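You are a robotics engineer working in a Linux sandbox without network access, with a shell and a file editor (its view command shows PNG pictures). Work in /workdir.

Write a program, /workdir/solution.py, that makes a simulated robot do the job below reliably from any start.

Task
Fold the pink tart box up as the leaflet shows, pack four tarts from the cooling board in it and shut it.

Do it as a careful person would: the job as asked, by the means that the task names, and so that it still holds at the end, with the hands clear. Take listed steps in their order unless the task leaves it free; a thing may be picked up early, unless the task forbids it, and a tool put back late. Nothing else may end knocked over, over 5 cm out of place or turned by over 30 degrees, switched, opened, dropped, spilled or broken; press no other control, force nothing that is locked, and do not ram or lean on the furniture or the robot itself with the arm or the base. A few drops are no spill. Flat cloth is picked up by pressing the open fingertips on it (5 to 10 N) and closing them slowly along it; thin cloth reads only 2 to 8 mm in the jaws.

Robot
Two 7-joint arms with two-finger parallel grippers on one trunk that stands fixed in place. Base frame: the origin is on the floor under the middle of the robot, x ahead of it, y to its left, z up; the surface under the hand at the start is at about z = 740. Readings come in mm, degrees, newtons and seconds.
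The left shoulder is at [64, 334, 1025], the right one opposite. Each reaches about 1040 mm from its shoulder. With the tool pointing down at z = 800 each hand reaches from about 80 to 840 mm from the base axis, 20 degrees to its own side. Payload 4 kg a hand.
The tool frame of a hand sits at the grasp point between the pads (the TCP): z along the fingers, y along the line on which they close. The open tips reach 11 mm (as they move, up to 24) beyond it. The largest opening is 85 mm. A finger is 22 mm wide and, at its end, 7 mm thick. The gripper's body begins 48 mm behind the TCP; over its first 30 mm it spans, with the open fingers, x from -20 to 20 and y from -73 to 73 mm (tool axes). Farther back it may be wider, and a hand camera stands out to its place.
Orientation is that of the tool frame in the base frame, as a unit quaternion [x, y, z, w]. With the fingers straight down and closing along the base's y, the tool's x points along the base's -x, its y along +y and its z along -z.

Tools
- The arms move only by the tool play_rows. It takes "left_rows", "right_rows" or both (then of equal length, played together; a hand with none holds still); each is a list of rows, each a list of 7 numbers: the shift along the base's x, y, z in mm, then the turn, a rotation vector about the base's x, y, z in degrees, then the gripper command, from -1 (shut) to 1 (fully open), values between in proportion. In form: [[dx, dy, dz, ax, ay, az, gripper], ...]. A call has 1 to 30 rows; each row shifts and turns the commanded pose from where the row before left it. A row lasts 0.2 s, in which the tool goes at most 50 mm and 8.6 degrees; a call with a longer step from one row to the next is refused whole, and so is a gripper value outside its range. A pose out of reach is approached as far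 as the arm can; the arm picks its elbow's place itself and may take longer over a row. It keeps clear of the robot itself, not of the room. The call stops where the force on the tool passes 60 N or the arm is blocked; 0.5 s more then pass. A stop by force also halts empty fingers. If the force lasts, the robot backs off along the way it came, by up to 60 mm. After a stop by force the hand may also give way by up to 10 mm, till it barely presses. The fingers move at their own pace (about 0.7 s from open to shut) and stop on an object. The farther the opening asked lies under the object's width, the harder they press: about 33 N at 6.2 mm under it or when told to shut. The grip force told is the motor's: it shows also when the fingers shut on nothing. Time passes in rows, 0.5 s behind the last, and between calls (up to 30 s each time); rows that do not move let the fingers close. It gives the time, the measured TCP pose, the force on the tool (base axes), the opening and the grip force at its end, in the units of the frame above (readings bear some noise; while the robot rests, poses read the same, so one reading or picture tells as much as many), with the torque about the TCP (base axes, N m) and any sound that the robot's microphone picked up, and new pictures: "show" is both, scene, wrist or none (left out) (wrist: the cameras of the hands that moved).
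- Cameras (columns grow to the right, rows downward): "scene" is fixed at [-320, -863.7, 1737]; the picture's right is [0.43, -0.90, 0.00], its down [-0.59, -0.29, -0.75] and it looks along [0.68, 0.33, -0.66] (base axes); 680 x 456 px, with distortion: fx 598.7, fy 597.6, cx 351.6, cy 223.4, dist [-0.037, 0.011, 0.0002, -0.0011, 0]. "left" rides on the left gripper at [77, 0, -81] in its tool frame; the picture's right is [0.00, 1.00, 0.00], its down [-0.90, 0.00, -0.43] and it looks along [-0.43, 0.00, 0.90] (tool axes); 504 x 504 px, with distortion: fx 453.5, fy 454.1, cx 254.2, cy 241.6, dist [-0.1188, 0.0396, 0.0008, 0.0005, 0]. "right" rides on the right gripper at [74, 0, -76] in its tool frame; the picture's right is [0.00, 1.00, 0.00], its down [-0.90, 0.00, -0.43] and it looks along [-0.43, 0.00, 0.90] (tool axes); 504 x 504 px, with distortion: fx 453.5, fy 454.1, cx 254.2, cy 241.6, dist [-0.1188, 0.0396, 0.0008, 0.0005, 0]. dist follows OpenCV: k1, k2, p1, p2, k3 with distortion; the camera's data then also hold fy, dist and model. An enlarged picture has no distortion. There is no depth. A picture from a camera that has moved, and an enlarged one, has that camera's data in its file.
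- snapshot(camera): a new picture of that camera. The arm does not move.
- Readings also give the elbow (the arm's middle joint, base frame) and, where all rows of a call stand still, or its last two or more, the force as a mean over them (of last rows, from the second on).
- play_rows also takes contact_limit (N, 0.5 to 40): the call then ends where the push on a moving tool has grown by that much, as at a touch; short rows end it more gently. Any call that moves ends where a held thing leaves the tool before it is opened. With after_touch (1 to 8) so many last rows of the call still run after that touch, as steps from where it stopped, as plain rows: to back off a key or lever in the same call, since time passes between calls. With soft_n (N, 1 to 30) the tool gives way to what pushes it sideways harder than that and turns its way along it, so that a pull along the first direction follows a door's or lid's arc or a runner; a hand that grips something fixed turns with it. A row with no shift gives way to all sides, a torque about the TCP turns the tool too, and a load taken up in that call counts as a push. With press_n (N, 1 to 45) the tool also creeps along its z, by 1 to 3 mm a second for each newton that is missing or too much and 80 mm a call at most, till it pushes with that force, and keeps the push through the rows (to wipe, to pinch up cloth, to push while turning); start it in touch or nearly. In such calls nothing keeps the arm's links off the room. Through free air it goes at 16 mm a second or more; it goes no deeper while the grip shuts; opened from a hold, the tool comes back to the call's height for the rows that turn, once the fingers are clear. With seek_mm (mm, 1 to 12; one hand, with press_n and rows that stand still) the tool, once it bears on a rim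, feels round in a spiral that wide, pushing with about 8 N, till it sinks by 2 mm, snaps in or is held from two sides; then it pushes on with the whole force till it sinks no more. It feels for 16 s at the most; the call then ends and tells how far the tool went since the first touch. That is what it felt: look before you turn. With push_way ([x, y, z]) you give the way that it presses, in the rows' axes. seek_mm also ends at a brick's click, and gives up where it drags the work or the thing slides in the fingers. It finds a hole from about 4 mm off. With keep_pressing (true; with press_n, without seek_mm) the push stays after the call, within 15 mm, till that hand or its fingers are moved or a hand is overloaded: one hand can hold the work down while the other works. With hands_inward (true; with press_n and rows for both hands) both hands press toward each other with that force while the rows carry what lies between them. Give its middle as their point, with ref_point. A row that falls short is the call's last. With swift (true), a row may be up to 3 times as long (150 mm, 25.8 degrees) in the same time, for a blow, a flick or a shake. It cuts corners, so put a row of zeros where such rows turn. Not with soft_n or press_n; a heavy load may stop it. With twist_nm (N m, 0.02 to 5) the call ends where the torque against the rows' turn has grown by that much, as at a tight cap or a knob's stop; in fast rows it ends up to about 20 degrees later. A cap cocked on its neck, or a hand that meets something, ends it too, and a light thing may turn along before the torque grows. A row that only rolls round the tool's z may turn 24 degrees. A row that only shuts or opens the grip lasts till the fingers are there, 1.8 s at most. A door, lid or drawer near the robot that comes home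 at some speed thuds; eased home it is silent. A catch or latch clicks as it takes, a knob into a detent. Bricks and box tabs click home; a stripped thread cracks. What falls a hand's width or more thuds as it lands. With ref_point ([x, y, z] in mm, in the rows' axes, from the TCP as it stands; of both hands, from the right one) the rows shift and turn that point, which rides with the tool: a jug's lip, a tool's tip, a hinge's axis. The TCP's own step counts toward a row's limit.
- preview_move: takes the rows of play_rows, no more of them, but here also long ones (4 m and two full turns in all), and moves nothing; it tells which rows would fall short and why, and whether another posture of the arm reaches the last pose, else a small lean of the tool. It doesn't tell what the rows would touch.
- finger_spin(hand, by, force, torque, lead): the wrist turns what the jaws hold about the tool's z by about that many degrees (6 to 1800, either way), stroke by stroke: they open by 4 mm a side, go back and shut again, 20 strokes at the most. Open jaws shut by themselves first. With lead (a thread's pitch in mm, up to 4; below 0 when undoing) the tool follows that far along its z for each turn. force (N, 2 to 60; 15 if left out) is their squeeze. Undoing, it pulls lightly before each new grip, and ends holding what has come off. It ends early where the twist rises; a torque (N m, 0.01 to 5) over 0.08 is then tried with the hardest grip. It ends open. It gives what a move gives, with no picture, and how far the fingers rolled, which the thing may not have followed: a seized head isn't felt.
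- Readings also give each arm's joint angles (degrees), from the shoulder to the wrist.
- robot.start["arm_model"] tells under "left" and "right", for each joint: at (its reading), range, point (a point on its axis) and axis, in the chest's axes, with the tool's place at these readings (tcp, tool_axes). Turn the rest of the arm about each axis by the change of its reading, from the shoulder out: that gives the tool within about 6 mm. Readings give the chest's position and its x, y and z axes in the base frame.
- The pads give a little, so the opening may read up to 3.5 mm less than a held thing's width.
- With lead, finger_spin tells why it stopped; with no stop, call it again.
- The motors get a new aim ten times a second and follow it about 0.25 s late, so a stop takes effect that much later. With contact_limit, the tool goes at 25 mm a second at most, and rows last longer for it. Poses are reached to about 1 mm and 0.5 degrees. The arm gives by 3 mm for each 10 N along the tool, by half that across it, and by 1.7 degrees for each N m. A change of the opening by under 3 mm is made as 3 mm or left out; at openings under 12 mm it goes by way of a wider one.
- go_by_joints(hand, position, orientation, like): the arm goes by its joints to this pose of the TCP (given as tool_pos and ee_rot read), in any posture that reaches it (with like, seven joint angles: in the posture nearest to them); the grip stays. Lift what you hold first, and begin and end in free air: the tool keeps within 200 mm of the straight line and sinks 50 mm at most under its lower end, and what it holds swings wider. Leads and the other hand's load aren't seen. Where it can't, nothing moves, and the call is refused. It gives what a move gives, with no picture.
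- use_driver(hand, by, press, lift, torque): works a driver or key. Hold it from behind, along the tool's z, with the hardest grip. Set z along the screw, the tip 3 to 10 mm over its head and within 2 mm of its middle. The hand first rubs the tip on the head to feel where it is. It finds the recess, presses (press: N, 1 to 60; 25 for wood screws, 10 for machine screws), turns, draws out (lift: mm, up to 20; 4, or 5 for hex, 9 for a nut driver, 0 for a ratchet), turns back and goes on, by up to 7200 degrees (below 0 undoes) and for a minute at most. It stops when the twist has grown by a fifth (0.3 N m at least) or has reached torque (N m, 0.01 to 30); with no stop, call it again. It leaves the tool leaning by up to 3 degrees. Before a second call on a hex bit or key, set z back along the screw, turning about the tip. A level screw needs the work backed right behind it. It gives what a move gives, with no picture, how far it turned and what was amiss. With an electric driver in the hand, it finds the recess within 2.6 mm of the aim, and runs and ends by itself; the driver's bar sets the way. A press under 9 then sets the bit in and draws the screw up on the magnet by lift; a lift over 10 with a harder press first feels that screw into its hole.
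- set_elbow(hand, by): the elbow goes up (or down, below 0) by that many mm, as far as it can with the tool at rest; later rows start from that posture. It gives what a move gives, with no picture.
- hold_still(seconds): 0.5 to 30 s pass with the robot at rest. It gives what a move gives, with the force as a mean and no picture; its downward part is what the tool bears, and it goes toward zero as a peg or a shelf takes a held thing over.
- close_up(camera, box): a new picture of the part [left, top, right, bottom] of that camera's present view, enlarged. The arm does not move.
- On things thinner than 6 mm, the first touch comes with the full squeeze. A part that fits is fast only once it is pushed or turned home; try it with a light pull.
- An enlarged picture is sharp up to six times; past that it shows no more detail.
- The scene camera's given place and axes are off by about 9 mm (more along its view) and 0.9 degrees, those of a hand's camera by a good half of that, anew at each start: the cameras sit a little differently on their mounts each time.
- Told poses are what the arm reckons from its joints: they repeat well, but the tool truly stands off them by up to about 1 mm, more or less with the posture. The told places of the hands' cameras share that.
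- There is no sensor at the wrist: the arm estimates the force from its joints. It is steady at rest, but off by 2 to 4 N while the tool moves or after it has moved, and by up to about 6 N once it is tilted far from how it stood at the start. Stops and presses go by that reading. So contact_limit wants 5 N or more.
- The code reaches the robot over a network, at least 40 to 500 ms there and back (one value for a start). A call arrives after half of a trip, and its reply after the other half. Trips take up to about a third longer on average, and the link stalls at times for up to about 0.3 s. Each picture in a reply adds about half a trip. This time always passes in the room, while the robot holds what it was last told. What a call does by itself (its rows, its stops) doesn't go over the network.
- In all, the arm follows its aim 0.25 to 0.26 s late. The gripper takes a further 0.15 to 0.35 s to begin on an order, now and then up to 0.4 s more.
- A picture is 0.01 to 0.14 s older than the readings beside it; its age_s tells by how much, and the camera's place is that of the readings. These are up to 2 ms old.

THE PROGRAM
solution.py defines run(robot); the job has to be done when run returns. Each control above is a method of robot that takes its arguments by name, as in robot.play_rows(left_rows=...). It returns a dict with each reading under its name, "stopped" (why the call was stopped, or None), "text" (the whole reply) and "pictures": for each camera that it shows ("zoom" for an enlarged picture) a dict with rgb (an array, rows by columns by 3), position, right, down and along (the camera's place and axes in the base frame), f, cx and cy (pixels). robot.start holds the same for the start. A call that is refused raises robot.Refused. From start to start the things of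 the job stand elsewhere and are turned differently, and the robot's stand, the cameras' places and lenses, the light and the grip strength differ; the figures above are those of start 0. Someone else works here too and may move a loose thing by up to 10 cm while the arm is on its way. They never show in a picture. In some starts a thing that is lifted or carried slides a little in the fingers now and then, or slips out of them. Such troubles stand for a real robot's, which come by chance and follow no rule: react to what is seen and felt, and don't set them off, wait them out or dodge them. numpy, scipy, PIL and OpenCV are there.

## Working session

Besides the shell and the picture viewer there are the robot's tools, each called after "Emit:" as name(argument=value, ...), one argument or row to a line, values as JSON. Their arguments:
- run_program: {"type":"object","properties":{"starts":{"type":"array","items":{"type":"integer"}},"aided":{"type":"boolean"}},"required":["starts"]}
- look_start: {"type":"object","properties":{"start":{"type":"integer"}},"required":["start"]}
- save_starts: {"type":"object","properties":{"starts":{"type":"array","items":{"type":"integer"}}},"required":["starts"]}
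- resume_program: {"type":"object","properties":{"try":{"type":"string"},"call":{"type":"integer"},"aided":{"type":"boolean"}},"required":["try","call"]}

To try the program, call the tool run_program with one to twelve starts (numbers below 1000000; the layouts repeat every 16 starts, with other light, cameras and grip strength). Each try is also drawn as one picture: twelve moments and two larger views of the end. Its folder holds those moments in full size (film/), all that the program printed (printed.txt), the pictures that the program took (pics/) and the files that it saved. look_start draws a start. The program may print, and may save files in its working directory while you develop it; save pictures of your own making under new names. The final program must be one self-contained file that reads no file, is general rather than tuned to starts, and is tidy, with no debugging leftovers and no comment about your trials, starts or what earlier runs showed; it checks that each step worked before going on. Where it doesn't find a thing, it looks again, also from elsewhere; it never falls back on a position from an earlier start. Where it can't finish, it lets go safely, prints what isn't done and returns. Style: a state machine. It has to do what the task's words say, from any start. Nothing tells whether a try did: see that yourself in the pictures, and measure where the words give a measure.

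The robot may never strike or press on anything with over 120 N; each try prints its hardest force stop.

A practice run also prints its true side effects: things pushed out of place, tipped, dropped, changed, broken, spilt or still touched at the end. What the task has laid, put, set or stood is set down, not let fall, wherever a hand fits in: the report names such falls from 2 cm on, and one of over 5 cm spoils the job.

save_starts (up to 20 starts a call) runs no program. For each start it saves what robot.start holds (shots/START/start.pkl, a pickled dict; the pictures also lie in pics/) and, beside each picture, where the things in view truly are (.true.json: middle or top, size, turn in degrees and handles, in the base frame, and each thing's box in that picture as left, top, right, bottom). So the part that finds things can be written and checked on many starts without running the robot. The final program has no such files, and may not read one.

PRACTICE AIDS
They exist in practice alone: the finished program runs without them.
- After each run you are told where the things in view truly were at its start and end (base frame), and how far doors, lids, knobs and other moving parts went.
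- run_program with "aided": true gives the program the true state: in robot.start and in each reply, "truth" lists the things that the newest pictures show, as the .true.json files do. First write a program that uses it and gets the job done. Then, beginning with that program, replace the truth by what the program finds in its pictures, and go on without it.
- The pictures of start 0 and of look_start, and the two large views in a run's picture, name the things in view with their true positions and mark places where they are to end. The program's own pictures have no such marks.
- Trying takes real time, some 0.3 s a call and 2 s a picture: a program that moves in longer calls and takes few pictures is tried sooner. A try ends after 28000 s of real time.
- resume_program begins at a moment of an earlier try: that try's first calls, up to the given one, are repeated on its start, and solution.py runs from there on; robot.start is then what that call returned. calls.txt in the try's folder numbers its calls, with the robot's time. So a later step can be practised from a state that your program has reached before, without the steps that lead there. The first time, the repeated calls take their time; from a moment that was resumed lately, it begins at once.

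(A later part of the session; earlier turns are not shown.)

Emit:
run_program(
  starts=[2,15,7,14],
  aided=true,
)

```text
start 2: the program ran to its end; ended at 1035 s after 590 calls; force stops 0; side effects: none; picture: runs/056_start2/film.png
truly, at the start (base frame, mm): pink tart box middle [645.0, 78.0, 741.0], turned -175.0 degrees; tart middle [762.0, 302.0, 759.0], turned 126.0 degrees; pink tart box inside top [646.0, 76.0, 743.0], turned -175.0 degrees; tart middle [679.0, 304.0, 759.0], turned 163.0 degrees; tart middle [596.0, 305.0, 759.0], turned -160.0 degrees; tart middle [845.0, 301.0, 759.0], turned 89.0 degrees; pink tart box right back ear middle [557.0, -33.0, 741.0], turned to 0.0 degrees (shut 90.0, open 0.0); pink tart box right lid wing middle [576.0, -134.0, 741.0], turned to 0.0 degrees (shut 90.0, open 0.0); pink tart box right side middle [548.0, 69.0, 741.0], turned to 0.0 degrees (shut 90.0, open 0.0); pink tart box back wall middle [655.0, -25.0, 741.0], turned to -0.0 degrees (shut 90.0, open 0.0); pink tart box lid middle [663.0, -123.0, 741.0], turned to 0.0 degrees (shut 90.0, open 0.0); pink tart box right front ear middle [539.0, 174.0, 741.0], turned to -0.0 degrees (shut 90.0, open 0.0); pink tart box inner wall middle [632.0, 230.0, 741.0], turned to 0.0 degrees (shut 90.0, open 0.0); pink tart box lid flap middle [672.0, -216.0, 741.0], turned to 0.0 degrees (shut 90.0, open 0.0); pink tart box wall top middle [634.0, 205.0, 741.0], turned to 0.0 degrees (shut 90.0, open 0.0); pink tart box front wall middle [636.0, 180.0, 741.0], turned to -0.0 degrees (shut 90.0, open 0.0)
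truly, at the end (base frame, mm): pink tart box middle [539.0, 65.0, 741.0], turned -178.0 degrees; tart middle [537.0, 96.0, 752.0], turned -47.0 degrees; pink tart box inside top [539.0, 63.0, 743.0], turned -178.0 degrees; tart middle [588.0, 60.0, 752.0], turned 88.0 degrees; tart middle [586.0, 114.0, 752.0], turned 128.0 degrees; tart middle [538.0, 35.0, 752.0], turned -108.0 degrees; pink tart box lid flap middle [544.0, -68.0, 915.0], turned to 65.8 degrees (shut 90.0, open 0.0); pink tart box left lid wing middle [614.0, -52.0, 836.0], turned to 95.6 degrees (shut 90.0, open 0.0); pink tart box right side middle [463.0, 63.0, 763.0], turned to 91.6 degrees (shut 90.0, open 0.0); pink tart box lid middle [544.0, -70.0, 831.0], turned to 62.1 degrees (shut 90.0, open 0.0); pink tart box wall top middle [537.0, 144.0, 785.0], turned to 80.2 degrees (shut 90.0, open 0.0); pink tart box right lid wing middle [473.0, -57.0, 836.0], turned to 95.3 degrees (shut 90.0, open 0.0); pink tart box inner wall middle [537.0, 140.0, 764.0], turned to 98.7 degrees (shut 90.0, open 0.0); pink tart box front wall middle [536.0, 147.0, 763.0], turned to 89.4 degrees (shut 90.0, open 0.0); pink tart box right back ear middle [490.0, -11.0, 762.0], turned to 99.6 degrees (shut 90.0, open 0.0); pink tart box left back ear middle [595.0, -6.0, 763.0], turned to 101.7 degrees (shut 90.0, open 0.0)
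truly, parts that move: pink tart box right back ear turns from 90 (shut) to 0 (open) degrees: 0 at the start, -64.5 to 154.2 on the way, 99.6 at the end; pink tart box right lid wing turns from 90 (shut) to 0 (open) degrees: 0 at the start, -11.2 to 162.3 on the way, 95.3 at the end; pink tart box right side turns from 90 (shut) to 0 (open) degrees: 0 at the start, 0 to 156.3 on the way, 91.6 at the end; pink tart box back wall turns from 90 (shut) to 0 (open) degrees: -0 at the start, -0.4 to 90.6 on the way, 18.2 at the end; pink tart box lid turns from 90 (shut) to 0 (open) degrees: 0 at the start, -24.8 to 108.4 on the way, 62.1 at the end; pink tart box right front ear turns from 90 (shut) to 0 (open) degrees: -0 at the start, -64.6 to 144.2 on the way, 89.6 at the end; pink tart box inner wall turns from 90 (shut) to 0 (open) degrees: 0 at the start, 0 to 109.4 on the way, 98.7 at the end; pink tart box lid flap turns from 90 (shut) to 0 (open) degrees: 0 at the start, 0 to 113.1 on the way, 65.8 at the end
c197 roll_front: the finger could not get under the front wall
c437 pick_tart: the tart is not in the fingers
c525 stow_box: the lid is not shut
c535 shut_lid: the left arm stopped: out of reach
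While letting go: the left arm stopped: out of reach
c551 shut_lid: the left arm stopped: out of reach
While letting go: the left arm stopped: out of reach
c567 shut_lid: the left arm stopped: out of reach
While letting go: the left arm stopped: out of reach
c583 shut_lid: the left arm stopped: out of reach
While letting go: the left arm stopped: out of reach
Not done
end c590 t1035 real 598s err[13.4, 4.6, 0.5] 3.5 BW31/18 LID47/62 FL86/66 LBE94/169 RBE90/100 | FW89 WT80 IW99 BW18 LID62 FL66 LS89 LBE169 LFE90 LW96 RS92 RBE100 RFE90 RW95

start 15: the program ran to its end; ended at 1392 s after 606 calls; force stops 1, the hardest at 100 N; side effects: tart on the floor; tart on the floor; tart on the floor; tart on the floor; picture: runs/056_start15/film.png
truly, at the start (base frame, mm): pink tart box middle [663.0, 34.0, 741.0], turned -178.0 degrees; tart middle [734.0, 330.0, 759.0], turned 117.0 degrees; pink tart box inside top [663.0, 32.0, 743.0], turned -178.0 degrees; tart middle [570.0, 358.0, 759.0], turned -169.0 degrees; tart middle [815.0, 316.0, 759.0], turned 80.0 degrees; tart middle [652.0, 344.0, 759.0], turned 154.0 degrees; pink tart box right back ear middle [569.0, -73.0, 741.0], turned to 0.0 degrees (shut 90.0, open 0.0); spindle cap middle [450.0, 590.0, 748.0], turned 0.0 degrees; pink tart box right side middle [565.0, 30.0, 741.0], turned to 0.0 degrees (shut 90.0, open 0.0); juice strainer middle [370.0, 585.0, 753.0], turned 0.0 degrees; pink tart box right lid wing middle [583.0, -174.0, 741.0], turned to 0.0 degrees (shut 90.0, open 0.0); pink tart box right front ear middle [560.0, 135.0, 741.0], turned to -0.0 degrees (shut 90.0, open 0.0); cooling board middle [692.0, 337.0, 745.0], turned 80.0 degrees; press spindle middle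 [370.0, 700.0, 782.0], turned 0.0 degrees; pink tart box back wall middle [667.0, -69.0, 741.0], turned to -0.0 degrees (shut 90.0, open 0.0); spindle holder middle [370.0, 700.0, 762.0], turned 0.0 degrees
truly, at the end (base frame, mm): pink tart box middle [344.0, 104.0, 87.0], turned -11.0 degrees; pink tart box inside top [343.0, 101.0, 87.0], turned -11.0 degrees; tart middle [369.0, -58.0, 9.0], turned -74.0 degrees; crate end middle [720.0, -314.0, 810.0], turned -90.0 degrees; crate end middle [720.0, -352.0, 810.0], turned -90.0 degrees; cross divider middle [720.0, -390.0, 781.0], turned -90.0 degrees; cross divider middle [720.0, -428.0, 781.0], turned -90.0 degrees; cross divider middle [720.0, -466.0, 781.0], turned -90.0 degrees; short board stand middle [720.0, -390.0, 752.0], turned -90.0 degrees; tart box leaflet middle [1006.0, 148.0, 873.0], turned -85.0 degrees
truly, parts that move: pink tart box right back ear turns from 90 (shut) to 0 (open) degrees: 0 at the start, -68 to 159.6 on the way, 92.3 at the end; pink tart box right side turns from 90 (shut) to 0 (open) degrees: 0 at the start, 0 to 157.8 on the way, 89.8 at the end; pink tart box right lid wing turns from 90 (shut) to 0 (open) degrees: 0 at the start, -11.4 to 162.1 on the way, 96.7 at the end; pink tart box right front ear turns from 90 (shut) to 0 (open) degrees: -0 at the start, -68.1 to 147 on the way, 89.5 at the end; pink tart box back wall turns from 90 (shut) to 0 (open) degrees: -0 at the start, -0 to 90.7 on the way, 48.3 at the end; pink tart box lid turns from 90 (shut) to 0 (open) degrees: 0 at the start, -25.9 to 62.7 on the way, 30.7 at the end; pink tart box front wall turns from 90 (shut) to 0 (open) degrees: -0 at the start, -0 to 91.1 on the way, 89.4 at the end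; pink tart box wall top turns from 90 (shut) to 0 (open) degrees: 0 at the start, 0 to 98.6 on the way, 81.3 at the end
c166 roll_front: the finger could not get under the front wall
c226 roll_front: the tabs did not catch in their slots
c520 stow_box: the box was not recognised
c525 place_box: the box was lost while it was pushed
c542 find_box: the box was not found
While letting go: the left arm stopped: out of reach
c564 find_box: the box was not found
While letting go: the left arm stopped: out of reach
c583 find_box: the box was not found
While letting go: the left arm stopped: out of reach
c602 find_box: the box was not found
While letting go: the left arm stopped: out of reach
Not done
end c606 t1392 real 761s err[334.0, 495.5, 0.9] -87.0 BW88/48 LID91/31 FL86/65 | FW89 WT81 IW98 BW48 LID31 FL65 LS89 LBE93 LFE90 LW96 RS90 RBE92 RFE90 RW97

start 7: the program ran to its end; ended at 331 s after 178 calls; force stops 0; side effects: none; picture: runs/056_start7/film.png
truly, at the start (base frame, mm): pink tart box middle [636.0, -464.0, 741.0], turned 134.0 degrees; tart middle [897.0, -195.0, 759.0], turned 99.0 degrees; pink tart box inside top [635.0, -465.0, 743.0], turned 134.0 degrees; tart middle [733.0, -220.0, 759.0], turned 173.0 degrees; tart middle [815.0, -207.0, 759.0], turned 136.0 degrees; tart middle [651.0, -232.0, 759.0], turned -150.0 degrees; pink tart box right back ear middle [494.0, -465.0, 741.0], turned to 0.0 degrees (shut 90.0, open 0.0); pink tart box back wall middle [561.0, -536.0, 741.0], turned to -0.0 degrees (shut 90.0, open 0.0); pink tart box right side middle [568.0, -393.0, 741.0], turned to 0.0 degrees (shut 90.0, open 0.0); pink tart box right lid wing middle [427.0, -542.0, 741.0], turned to 0.0 degrees (shut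 90.0, open 0.0); pink tart box lid middle [491.0, -604.0, 741.0], turned to 0.0 degrees (shut 90.0, open 0.0); pink tart box left back ear middle [630.0, -606.0, 741.0], turned to 0.0 degrees (shut 90.0, open 0.0); pink tart box right front ear middle [644.0, -321.0, 741.0], turned to -0.0 degrees (shut 90.0, open 0.0); pink tart box left side middle [704.0, -535.0, 741.0], turned to 0.0 degrees (shut 90.0, open 0.0); pink tart box left lid wing middle [550.0, -669.0, 741.0], turned to 0.0 degrees (shut 90.0, open 0.0); pink tart box front wall middle [710.0, -393.0, 741.0], turned to -0.0 degrees (shut 90.0, open 0.0)
truly, at the end (base frame, mm): pink tart box middle [464.0, -390.0, 741.0], turned 134.0 degrees; tart middle [897.0, -195.0, 759.0], turned 99.0 degrees; pink tart box inside top [463.0, -391.0, 743.0], turned 134.0 degrees; tart middle [733.0, -220.0, 759.0], turned 173.0 degrees; tart middle [815.0, -207.0, 759.0], turned 136.0 degrees; tart middle [651.0, -232.0, 759.0], turned -150.0 degrees; pink tart box right front ear middle [475.0, -254.0, 762.0], turned to -27.3 degrees (shut 90.0, open 0.0); pink tart box right side middle [410.0, -334.0, 763.0], turned to 86.5 degrees (shut 90.0, open 0.0); pink tart box right back ear middle [370.0, -407.0, 764.0], turned to 87.2 degrees (shut 90.0, open 0.0); pink tart box front wall middle [539.0, -319.0, 742.0], turned to 0.3 degrees (shut 90.0, open 0.0); pink tart box wall top middle [557.0, -301.0, 742.0], turned to -0.1 degrees (shut 90.0, open 0.0); pink tart box left back ear middle [446.0, -483.0, 764.0], turned to 91.5 degrees (shut 90.0, open 0.0); pink tart box inner wall middle [574.0, -284.0, 742.0], turned to 0.1 degrees (shut 90.0, open 0.0); pink tart box back wall middle [390.0, -462.0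, 741.0], turned to 0.0 degrees (shut 90.0, open 0.0); pink tart box lid middle [320.0, -530.0, 742.0], turned to -0.0 degrees (shut 90.0, open 0.0); pink tart box left lid wing middle [379.0, -596.0, 742.0], turned to 0.0 degrees (shut 90.0, open 0.0)
truly, parts that move: pink tart box right back ear turns from 90 (shut) to 0 (open) degrees: 0 at the start, -54.7 to 157.6 on the way, 87.2 at the end; pink tart box back wall turns from 90 (shut) to 0 (open) degrees: -0 at the start, -0 to 0.3 on the way, 0 at the end; pink tart box right side turns from 90 (shut) to 0 (open) degrees: 0 at the start, 0 to 153.6 on the way, 86.5 at the end; pink tart box right lid wing turns from 90 (shut) to 0 (open) degrees: 0 at the start, 0 to 0 on the way, -0 at the end; pink tart box lid turns from 90 (shut) to 0 (open) degrees: 0 at the start, -0.2 to 0 on the way, -0 at the end; pink tart box left back ear turns from 90 (shut) to 0 (open) degrees: 0 at the start, -67.6 to 158.1 on the way, 91.5 at the end; pink tart box right front ear turns from 90 (shut) to 0 (open) degrees: -0 at the start, -54.7 to -0 on the way, -27.3 at the end; pink tart box left side turns from 90 (shut) to 0 (open) degrees: 0 at the start, -0.1 to 157.3 on the way, 86.6 at the end
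c145 fold_front_ears: the left arm stopped: stopped in row 3 (left hand): the arm was blocked; the commanded pose is now the measured one
c155 fold_front_ears: the left arm stopped: stopped in row 3 (left hand): the arm was blocked; the commanded pose is now the measured one
c165 fold_front_ears: the left arm stopped: stopped in row 3 (left hand): the arm was blocked; the commanded pose is now the measured one
c175 fold_front_ears: the left arm stopped: stopped in row 3 (left hand): the arm was blocked; the commanded pose is now the measured one
Not done
end c178 t331 real 171s err[-5.4, 1.9, 0.5] -0.1  | LS87 LBE92 LFE-36 RS86 RBE87 RFE-27

start 14: the program ran to its end; ended at 1014 s after 510 calls; force stops 0; side effects: tart box on the floor; tart on the floor; picture: runs/056_start14/film.png
truly, at the start (base frame, mm): pink tart box middle [633.0, -370.0, 741.0], turned 139.0 degrees; tart middle [720.0, -148.0, 759.0], turned 171.0 degrees; pink tart box inside top [632.0, -371.0, 743.0], turned 139.0 degrees; tart middle [936.0, -274.0, 759.0], turned 60.0 degrees; tart middle [792.0, -190.0, 759.0], turned 134.0 degrees; tart middle [864.0, -232.0, 759.0], turned 97.0 degrees; pink tart box right back ear middle [492.0, -383.0, 741.0], turned to 0.0 degrees (shut 90.0, open 0.0); pink tart box right lid wing middle [432.0, -465.0, 741.0], turned to 0.0 degrees (shut 90.0, open 0.0); pink tart box back wall middle [565.0, -448.0, 741.0], turned to -0.0 degrees (shut 90.0, open 0.0); pink tart box lid middle [500.0, -522.0, 741.0], turned to 0.0 degrees (shut 90.0, open 0.0); pink tart box right side middle [559.0, -305.0, 741.0], turned to 0.0 degrees (shut 90.0, open 0.0); pink tart box lid flap middle [439.0, -592.0, 741.0], turned to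 0.0 degrees (shut 90.0, open 0.0); pink tart box left lid wing middle [565.0, -582.0, 741.0], turned to 0.0 degrees (shut 90.0, open 0.0); pink tart box left back ear middle [639.0, -512.0, 741.0], turned to 0.0 degrees (shut 90.0, open 0.0); juice cup middle [647.0, 251.0, 758.0], turned -45.0 degrees; juice strainer middle [711.0, 187.0, 753.0], turned -45.0 degrees
truly, at the end (base frame, mm): pink tart box middle [378.0, -225.0, 1.0], turned -163.0 degrees; tart middle [306.0, -217.0, 29.0], turned 108.0 degrees; pink tart box inside top [379.0, -227.0, 3.0], turned -163.0 degrees; tart middle [399.0, 56.0, 9.0], turned 19.0 degrees; tart middle [354.0, -219.0, 12.0], turned 6.0 degrees; tart middle [405.0, -236.0, 12.0], turned -12.0 degrees; crate end middle [322.0, -696.0, 810.0], turned -135.0 degrees; crate end middle [296.0, -723.0, 810.0], turned -135.0 degrees; cross divider middle [269.0, -750.0, 781.0], turned -135.0 degrees; cross divider middle [242.0, -776.0, 781.0], turned -135.0 degrees; short board stand middle [269.0, -750.0, 752.0], turned -135.0 degrees; cross divider middle [215.0, -803.0, 781.0], turned -135.0 degrees
truly, parts that move: pink tart box right back ear turns from 90 (shut) to 0 (open) degrees: 0 at the start, -61.7 to 156.2 on the way, 90.1 at the end; pink tart box right lid wing turns from 90 (shut) to 0 (open) degrees: 0 at the start, -10.4 to 160 on the way, 94.9 at the end; pink tart box back wall turns from 90 (shut) to 0 (open) degrees: -0 at the start, -0 to 90.5 on the way, 45.7 at the end; pink tart box lid turns from 90 (shut) to 0 (open) degrees: 0 at the start, -25.2 to 62.3 on the way, 30.8 at the end; pink tart box right side turns from 90 (shut) to 0 (open) degrees: 0 at the start, 0 to 155.2 on the way,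 90.3 at the end; pink tart box lid flap turns from 90 (shut) to 0 (open) degrees: 0 at the start, 0 to 104.6 on the way, 58.2 at the end; pink tart box left lid wing turns from 90 (shut) to 0 (open) degrees: 0 at the start, 0 to 163.6 on the way, 95.8 at the end; pink tart box left back ear turns from 90 (shut) to 0 (open) degrees: 0 at the start, -67 to 158.6 on the way, 92.3 at the end
c472 stow_box: the box was not recognised
c477 place_box: the box was lost while it was pushed
c485 place_box: the box was lost while it was pushed
While letting go: the left arm stopped: out of reach
c495 place_box: the box was lost while it was pushed
While letting go: the left arm stopped: out of reach
c506 place_box: the box was lost while it was pushed
While letting go: the left arm stopped: out of reach
Not done
end c510 t1014 real 669s err[-224.1, 490.8, 0.8] -131.0 BW88/46 LID91/31 FL86/58 | FW89 WT82 IW97 BW46 LID31 FL58 LS90 LBE92 LFE90 LW96 RS90 RBE90 RFE90 RW95
```

```bash
cd /workdir && ls && wc -l src/*.py && ls runs | tail -20
```

```text
__pycache__
clear.py
core.py
dev.py
devrun.py
drv.py
dry.py
dv.py
ed.py
lg.py
lib.py
lib_proto.py
pics
runs
sheet.py
shots
solution.py
src
stages.py
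stages_proto.py
start0
t1.py
t2.py
t3.py
t4.py
t5.py
t6.py
t7.py
tab.py
v
  139 src/a_base.py
  375 src/b_sight.py
  297 src/c_arm.py
  138 src/d_push.py
  807 src/e_job.py
 1756 total
049_start0
049_start2
049_start7
049_start9
050_start2
051_start0
052_start0
053_start0
053_start15
053_start2
053_start7
054_start15
054_start2
054_start3
054_start7
055_start2
056_start14
056_start15
056_start2
056_start7
```

```bash
cd /workdir && cat src/a_base.py src/c_arm.py
```

```text
"""Fold the pink tart box, pack four tarts in it and shut it.

The flat blank is pushed until its right side overhangs the table's edge. One hand then holds it
down while the other folds each panel past its place, since card springs back. A hinged model of
the blank, fitted to the hand cameras' pictures, gives its place and every fold angle, and each
state of the job checks its result with that model.

Box frame: origin on the table under the middle of the base, y toward the lid, x toward the robot,
z up. Lengths are in mm, angles in degrees and forces in N.
"""
import itertools
import re
from collections import Counter, namedtuple
from contextlib import contextmanager

import cv2
import numpy as np
from scipy.spatial.transform import Rotation


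class Failure(Exception):
    """A step did not work; the state machine decides whether to try it again."""


class Astray(Failure):
    """The box has to be pushed back to its place before the step is tried again."""


# --------------------------------------------------------------------------------- geometry

def vec(*values):
    return np.array(values, float)


UP = vec(0, 0, 1)


def unit(v):
    return np.asarray(v, float) / np.linalg.norm(v)


def cos_sin(degrees):
    return np.cos(np.radians(degrees)), np.sin(np.radians(degrees))


def heading(degrees):
    return vec(*cos_sin(degrees), 0)


def bearing(v):
    return np.degrees(np.arctan2(v[1], v[0]))


def wrap(degrees):
    return (degrees + 180) % 360 - 180


def turn(rotation_vector):
    return Rotation.from_rotvec(np.array(rotation_vector, float), degrees=True).as_matrix()


def turn_vector(matrix):
    return Rotation.from_matrix(matrix).as_rotvec(degrees=True)


class Frame:
    """A level frame, given by its origin and the heading of its x axis in the base frame."""

    def __init__(self, origin=(0, 0, 0), yaw=0):
        self.origin, self.yaw, self.axes = vec(*origin), yaw, turn(UP * yaw)

    def to_base(self, points):
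        return np.asarray(points, float) @ self.axes.T + self.origin

    def from_base(self, points):
        return (np.asarray(points, float) - self.origin) @ self.axes


BASE = Frame()


# --------------------------------------------------------------------------------- the blank

CARD = 3.0
Panel = namedtuple('Panel', 'parent hinge out length outline')


def both_halves(half):
    return half + [(-x, y) for x, y in reversed(half)]


def lay_out_panels():
    """Each panel's parent, hinge point, direction away from the hinge, length and outline."""
    def panel(parent, x, y, out, outline):
        hinge, out, outline = vec(x, y, CARD / 2), vec(*out, 0), np.array(outline, float)
        return Panel(parent, hinge, out, ((outline - hinge[:2]) @ out[:2]).max(), outline)

    def strip(parent, y, half):
        return panel(parent, 0, y, (0, np.sign(y)), both_halves(half))

    panels = {
        'base': panel(None, 0, 0, (0, 1), both_halves([(76.4, -81.5), (76.4, 81.5)])),
        'front wall': strip('base', -81.5, [(76.6, -81.5), (77.8, -88), (77.8, -124.6)]),
        'wall top': strip('front wall', -124.6, [(73.8, -124.6), (73.8, -130.8)]),
        'inner wall': strip('wall top', -130.8, [
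            (73.8, -130.8), (71.3, -172.5), (59, -172.5), (57.5, -175.6), (26.5, -175.6),
            (25, -172.5)]),
        'back wall': strip('base', 81.5, [(76.4, 81.5), (76.4, 124.7)]),
        'lid': strip('back wall', 124.7, [(72, 124.7), (72, 277.7)]),
        'flap': strip('lid', 277.7, [(67.5, 277.7), (55.8, 312.6)]),
    }
    for side, sign in (('left', -1), ('right', 1)):
        def sided(parent, x, y, out, outline):
            return panel(parent, sign * x, y, (sign * out[0], out[1]),
                         [(sign * u, v) for u, v in outline])
        wall = side + ' side'
        panels[wall] = sided('base', 76.4, 0, (1, 0), [
            (76.4, -78.2), (120, -78.2), (120, 78.2), (76.4, 78.2)])
        panels[side + ' back ear'] = sided(wall, 99, 78.2, (0, 1), [
            (79.5, 78.2), (118, 78.2), (118, 108.5), (108, 128.9), (79.5, 128.9)])
        panels[side + ' front ear'] = sided(wall, 99, -78.2, (0, -1), [
            (79.5, -78.2), (118, -78.2), (118, -115), (108, -134.5), (79.5, -134.5)])
        panels[side + ' wing'] = sided('lid', 72, 205, (1, 0), [
            (72, 130.5), (80, 132.5), (89, 139.5), (98, 151), (107.3, 170), (107.3, 257.7),
            (72, 271.2)])
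    return panels


PANELS = lay_out_panels()
HINGES = [name for name in PANELS if name != 'base']


def carried_by(hinges):
    """The panels that move when these hinges turn."""
    moved = []
    for name, panel in PANELS.items():
        if name in hinges or panel.parent in moved:
            moved.append(name)
    return moved


# --------------------------------------------------------------------------------- the hands

TIP = 24.4
UPPER_ARM, FOREARM, WRIST = 421.0, 314.0, 309.0
NEAREST, FARTHEST = 290.0, 690.0
COLUMN = 165.0
WIDE = 85.0
Pose = namedtuple('Pose', 'position axes opening', defaults=(None, None, None))
PAUSE = Pose()

TIP_CORNERS = np.array([(x, y, TIP) for x in (-11, 11) for y in (-8, 8)])
FINGER_SKIN = np.array(
    [(x, side * np.interp(back, (0, 37, 51, 88), (8, 13, 30, 62)), TIP - back)
     for back in np.arange(0, 60, 0.5) for x in (-11, 11) for side in (-1, 1)]
    + [(x, y, TIP) for x in np.linspace(-11, 11, 23) for y in (-8, 8)]
    + [(x, y, TIP) for x in (-11, 11) for y in np.linspace(-8, 8, 17)])


def tip_length(opening):
    """How far the fingertips reach beyond the TCP at this opening."""
    return np.sqrt(57.5 ** 2 - (opening / 2 - 5.7) ** 2) - 32.8


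def tool(tilt=0.0, toward=0.0, camera=None):
    """Tool axes pointing down, the wrist leaning by tilt toward a heading. The camera is on the
    upper side unless its heading is given."""
    c, s = cos_sin(tilt)
    z = -(heading(toward) * s + UP * c)
    x = heading(toward + 180 if camera is None else camera)
    x = unit(x - z * (x @ z))
    return np.stack([x, np.cross(z, x), z], 1)


def lowest_point(axes):
    """From the TCP to the middle of the lowest part of the shut fingertips."""
    corners = TIP_CORNERS @ axes.T
    weights = np.exp(5 * (corners[:, 2].min() - corners[:, 2]))
    return weights @ corners / weights.sum()


def jaws(upper, lower, x, lean):
    """The pose that sets the two fingertips' corners at these (y, z) places of the plane at x,
    with the wrist leaning toward +x."""
    upper, lower = vec(x, *upper), vec(x, *lower)
    opening = np.linalg.norm(upper - lower)
    ahead = np.cross(upper - lower, (1, 0, 0)) / opening
    c, s = cos_sin(lean)
    z, camera = ahead * c - vec(s, 0, 0), -ahead * s - vec(c, 0, 0)
    axes = np.stack([camera, np.cross(z, camera), z], 1)
    return Pose((upper + lower) / 2 - axes @ vec(-11, 0, tip_length(opening)), axes, opening)


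class Crease:
    """A panel that turns about a hinge point from the direction out toward the direction inward.
    No part of it lies beyond length, above top or past right."""

    def __init__(self, hinge, out, inward, length, top=np.inf, right=np.inf):
        self.hinge, self.out, self.inward = vec(*hinge), vec(*out), vec(*inward)
        self.length, self.limits = length, vec(right, np.inf, top)

    def directions(self, angle):
        c, s = cos_sin(angle)
        return c * self.out + s * self.inward, c * self.inward - s * self.out

    def touch(self, axes, angle, radius):
        """The pose in which the shut fingers lie against the outer face at this fold angle."""
        along, normal = self.directions(angle)
        axis = np.cross(along, normal)
        corners = TIP_CORNERS @ axes.T
        weights = np.exp(corners @ normal / 2)
        position = (along * (radius - weights @ corners @ along / weights.sum())
                    - axis * (axes[:, 2] @ axis) * TIP)
        skin = position + FINGER_SKIN @ axes.T
        skin = skin[(skin @ along <= self.length) & (skin + self.hinge <= self.limits).all(1)]
        return Pose(self.hinge + position - normal * ((skin @ normal).max() + CARD / 2), axes)

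    def angle_at(self, pose):
        """The fold angle to which the shut fingers push the panel in this pose."""
        skin = pose.position + FINGER_SKIN @ pose.axes.T - self.hinge
        u, v = skin @ self.out, skin @ self.inward
        radii = np.maximum(np.hypot(u, v), CARD)
        angles = np.degrees(np.arctan2(v, u) + np.arcsin(CARD / 2 / radii))
        return angles[radii <= self.length].max(initial=0)


def shifted(pose, *shift):
    return pose._replace(position=pose.position + shift)


def backed(pose, distance):
    return pose._replace(position=pose.position - pose.axes[:, 2] * distance)


def in_base(frame, pose):
    return pose._replace(position=frame.to_base(pose.position), axes=frame.axes @ pose.axes)


class Arm:
    """One arm. Its poses are given in a level frame of the caller's choice."""

    def __init__(self, robot, readings, side):
        self.robot, self.readings, self.side = robot, readings, side
        model, chest = readings['arm_model'][side], np.array(readings['chest axes'], float)
        self.shoulder = readings['chest position'] + vec(*model['point'][1]) @ chest
        self.other_shoulder = readings['chest position'] + (model['point'][1] * vec(1, -1, 1)) @ chest
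        self.roll_sense = np.sign(vec(*model['axis'][6]) @ model['tool_axes'][2])
        self.opening = min(self.read('width'), WIDE)
        self.holding, self.clicks = None, 0
        self.settle()

    def read(self, name):
        return self.readings[f'{self.side}_{name}']

    def pose(self, frame=BASE):
        """The measured pose."""
        axes = Rotation.from_quat(self.read('ee_rot')).as_matrix()
        return Pose(frame.from_base(self.read('tool_pos')), frame.axes.T @ axes, self.read('width'))

    def force(self, frame):
        return vec(*self.read('force')) @ frame.axes

    def settle(self):
        """Count further rows from the measured pose; right only in free air or after a stop."""
        self.position, self.axes, _ = self.pose()

    def note(self, reply):
        self.readings.update(reply)
        self.clicks += ''.join(re.findall('heard:.*', reply['text'])).count('click')
        return reply

    def wait(self, seconds):
        self.note(self.robot.hold_still(seconds=seconds))

    def strain(self, frame, poses, farthest=FARTHEST):
        """By how much the wrist would be too near to the shoulder, too far from it or too near to
        the other arm's column."""
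        wrists = frame.to_base([backed(pose, WRIST).position for pose in poses])
        spans = np.linalg.norm(wrists - self.shoulder, axis=1)
        gaps = np.linalg.norm((wrists - self.other_shoulder)[:, :2], axis=1)
        return max(NEAREST - spans.min(), spans.max() - farthest, COLUMN - gaps.min(), 0)

    def homeward(self, frame, point):
        """The heading from a point toward the shoulder."""
        return bearing(frame.from_base(self.shoulder) - point)

    def stance(self, frame, points, tilts, headings, camera=None):
        """Tool axes with which the fingertips reach all these points. The tilts and the headings
        of the lean are each given as (wanted, least, most)."""
        def cost(lean):
            axes = tool(*lean, camera)
            poses = [backed(Pose(vec(*point), axes), TIP) for point in points]
            return (abs(lean[0] - tilts[0]) + 0.4 * abs(lean[1] - headings[0])
                    + 3 * self.strain(frame, poses))

        leans = itertools.product(np.arange(tilts[1], tilts[2] + 1, 2),
                                  np.arange(headings[1], headings[2] + 1, 5))
        return tool(*min([(tilts[0], headings[0]), *leans], key=cost), camera)

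    def rows_to(self, goals):
        """The rows that lead from the commanded pose through these base frame poses."""
        starts = [Pose(self.position, self.axes), *goals]
        rows = [[*(goal.position - start.position), *turn_vector(goal.axes @ start.axes.T),
                 np.clip(goal.opening / 42.6 - 1, -1, 1)] for start, goal in zip(starts, goals)]
        return {self.side + '_rows': np.array(rows).tolist()}

    def move(self, frame, way, step=45.0, swing=8.0, **options):
        """Go through these poses in straight rows. Returns whether a touch ended the move."""
        self.holding = None
        goals, (position, axes, opening) = [], (self.position, self.axes, self.opening)
        for pose in way:
            shift = np.zeros(3) if pose.position is None else frame.to_base(pose.position) - position
            spin = np.zeros(3) if pose.axes is None else turn_vector(frame.axes @ pose.axes @ axes.T)
            opening = opening if pose.opening is None else pose.opening
            count = int(max(np.linalg.norm(shift) / step, np.linalg.norm(spin) / swing) - 1e-6) + 1
            goals += [Pose(position + shift * k / count, turn(spin * k / count) @ axes, opening)
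                      for k in range(1, count + 1)]
            position, axes, _ = goals[-1]
        rows, done = self.rows_to(goals[:30]), min(len(goals), 30)
        reply = self.note(self.robot.play_rows(**rows, **options))
        self.position, self.axes, self.opening = goals[done - 1]
        stop = reply['stopped'] or ''
        short = any('out of reach' in key for key in reply)
        if stop or short:
            self.settle()
        if 'left the tool' in stop:
            done = int(re.search(r'row (\d+)', stop).group(1))
        elif 'as much as was asked' in stop:
            return True
        elif stop or short:
            raise Failure(f'the {self.side} arm stopped: {stop or "out of reach"}')
        return bool(goals[done:]) and self.move(BASE, goals[done:], step, swing, **options)

    def touches(self, frame, pose, limit, step=45.0):
        """Go slowly to a pose and return whether something is in the way. A stop that leaves no
        force behind is an error of the force estimate."""
        before = self.force(BASE)
        for _ in range(5):
            if not self.move(frame, [pose], step, contact_limit=limit):
                return False
            if np.linalg.norm(self.force(BASE) - before) > 0.55 * limit:
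                break
        return True

    def roll_of(self, pose):
        """The tool's roll from where its camera faces away from the shoulder."""
        out = backed(pose, WRIST).position - self.shoulder
        across = np.cross(UP, out) @ pose.axes
        return np.degrees(np.arctan2(-across[0], -across[1]))

    def route(self, frame, goal):
        """Base frame poses from here to the goal that roll the way which keeps the last joint in
        its range, and that pass round the shoulder."""
        self.settle()
        start, end = Pose(self.position, self.axes), in_base(frame, goal)
        normal = np.cross(start.axes[:, 2], end.axes[:, 2])
        sine = np.linalg.norm(normal) + 1e-12
        tilt = normal / sine * np.degrees(np.arctan2(sine, start.axes[:, 2] @ end.axes[:, 2]))
        twist = turn_vector((turn(tilt) @ start.axes).T @ end.axes)[2]
        joint = self.roll_sense * self.read('joint angles')[6]
        needed = self.roll_of(end) - joint - wrap(self.roll_of(start) - joint)
        twist = needed + wrap(twist - needed)
        shift = end.position - start.position
        count = int(max(np.hypot(twist, np.linalg.norm(tilt)) / 7.9, np.linalg.norm(shift) / 44)) + 1
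        way = []
        for share in np.arange(1, count + 1) / count:
            pose = Pose(start.position + shift * share,
                        turn(tilt * share) @ start.axes @ turn(UP * twist * share), goal.opening)
            out = backed(pose, WRIST).position - self.shoulder
            lack = max(265 - np.linalg.norm(out), 0) * (share < 1)
            way.append(shifted(pose, *(unit(out * (1, 1, 0)) * lack)))
        return way

    def travel(self, frame, goal):
        """Go through free air."""
        self.lift_elbow()
        for attempt in range(3):
            try:
                self.move(BASE, self.route(frame, goal) + [PAUSE])
                return self.settle()
            except Failure as failure:
                if attempt == 2 or 'out of reach' not in str(failure):
                    raise

    def reaches(self, frame, way):
        """Whether the arm could travel to the first pose and go on through the others."""
        goals = self.route(frame, way[0])[::-2][::-1] + [in_base(frame, pose) for pose in way[1:]]
        rows = self.rows_to([goal._replace(opening=self.opening) for goal in goals[:30]])
        return 'fall short' not in self.robot.preview_move(**rows)['text']

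    def postures(self):
        """The two sets of joint angles that give the present pose with the elbow up."""
        pose = self.pose()
        out = backed(pose, WRIST).position - self.shoulder
        cosine = (out @ out - UPPER_ARM ** 2 - FOREARM ** 2) / (2 * UPPER_ARM * FOREARM)
        elbow = np.degrees(np.arccos(np.clip(cosine, -1, 1)))
        pitch = (bearing((out[2], np.hypot(*out[:2])))
                 - bearing(vec(UPPER_ARM, 0, 0) + FOREARM * heading(elbow)))
        forearm = turn(UP * bearing(out)) @ turn((0, pitch + elbow, 0))
        swivel, bend, roll = Rotation.from_matrix(forearm.T @ pose.axes).as_euler('ZYZ', degrees=True)
        upper = -bearing(out), pitch, 0, elbow
        return (vec(*upper, swivel, bend, wrap(roll + 180)), vec(*upper, wrap(swivel + 180), -bend, roll))

    def straighten(self, turn_over=False):
        """Change to the elbow-up posture with the wrist far from its limits, or turned over."""
        now = vec(*self.read('joint angles'))[[4, 6]] * turn_over
        like = (max if turn_over else min)(self.postures(), key=lambda angles: np.abs(angles[[4, 6]] - now).max())
        self.note(self.robot.go_by_joints(hand=self.side, position=self.read('tool_pos'),
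                                          orientation=self.read('ee_rot'), like=like.tolist()))
        self.settle()

    def lift_elbow(self):
        if 30 < abs(self.read('joint angles')[2]) < 120:
            self.note(self.robot.set_elbow(hand=self.side, by=400))
            self.settle()

    def rise(self, frame, height):
        """Lift the tool straight up to this height, if it is lower."""
        self.settle()
        here = self.pose(frame)
        if here.position[2] < height - 1:
            lift = height - here.position[2]
            self.move(frame, [shifted(Pose(here.position), 0, 0, dz) for dz in (min(8, lift), lift)])
            self.settle()

    def outline(self, whole):
        """Corners of boxes that enclose the fingers, or the whole hand, in the base frame."""
        position, axes, opening = self.pose()
        half, tip = opening / 2, tip_length(opening) + 2
        boxes = [((-13, 13), (sign * (half - 2), sign * (half + 15)), (tip - 45, tip))
                 for sign in (-1, 1)]
        boxes += [((-20, 20), (sign * half, sign * 75), (-50, tip - 38)) for sign in (-1, 1)]
        if whole:
            boxes += [((-22, 22), (-75, 75), (-90, -35)), ((-60, 42), (-42, 42), (-170, -70)),
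                      ((40, 92), (-20, 20), (-110, -62)), ((-50, 80), (-50, 50), (-230, -140))]
        return [np.array(list(itertools.product(*box)), float) @ axes.T + position for box in boxes]
```

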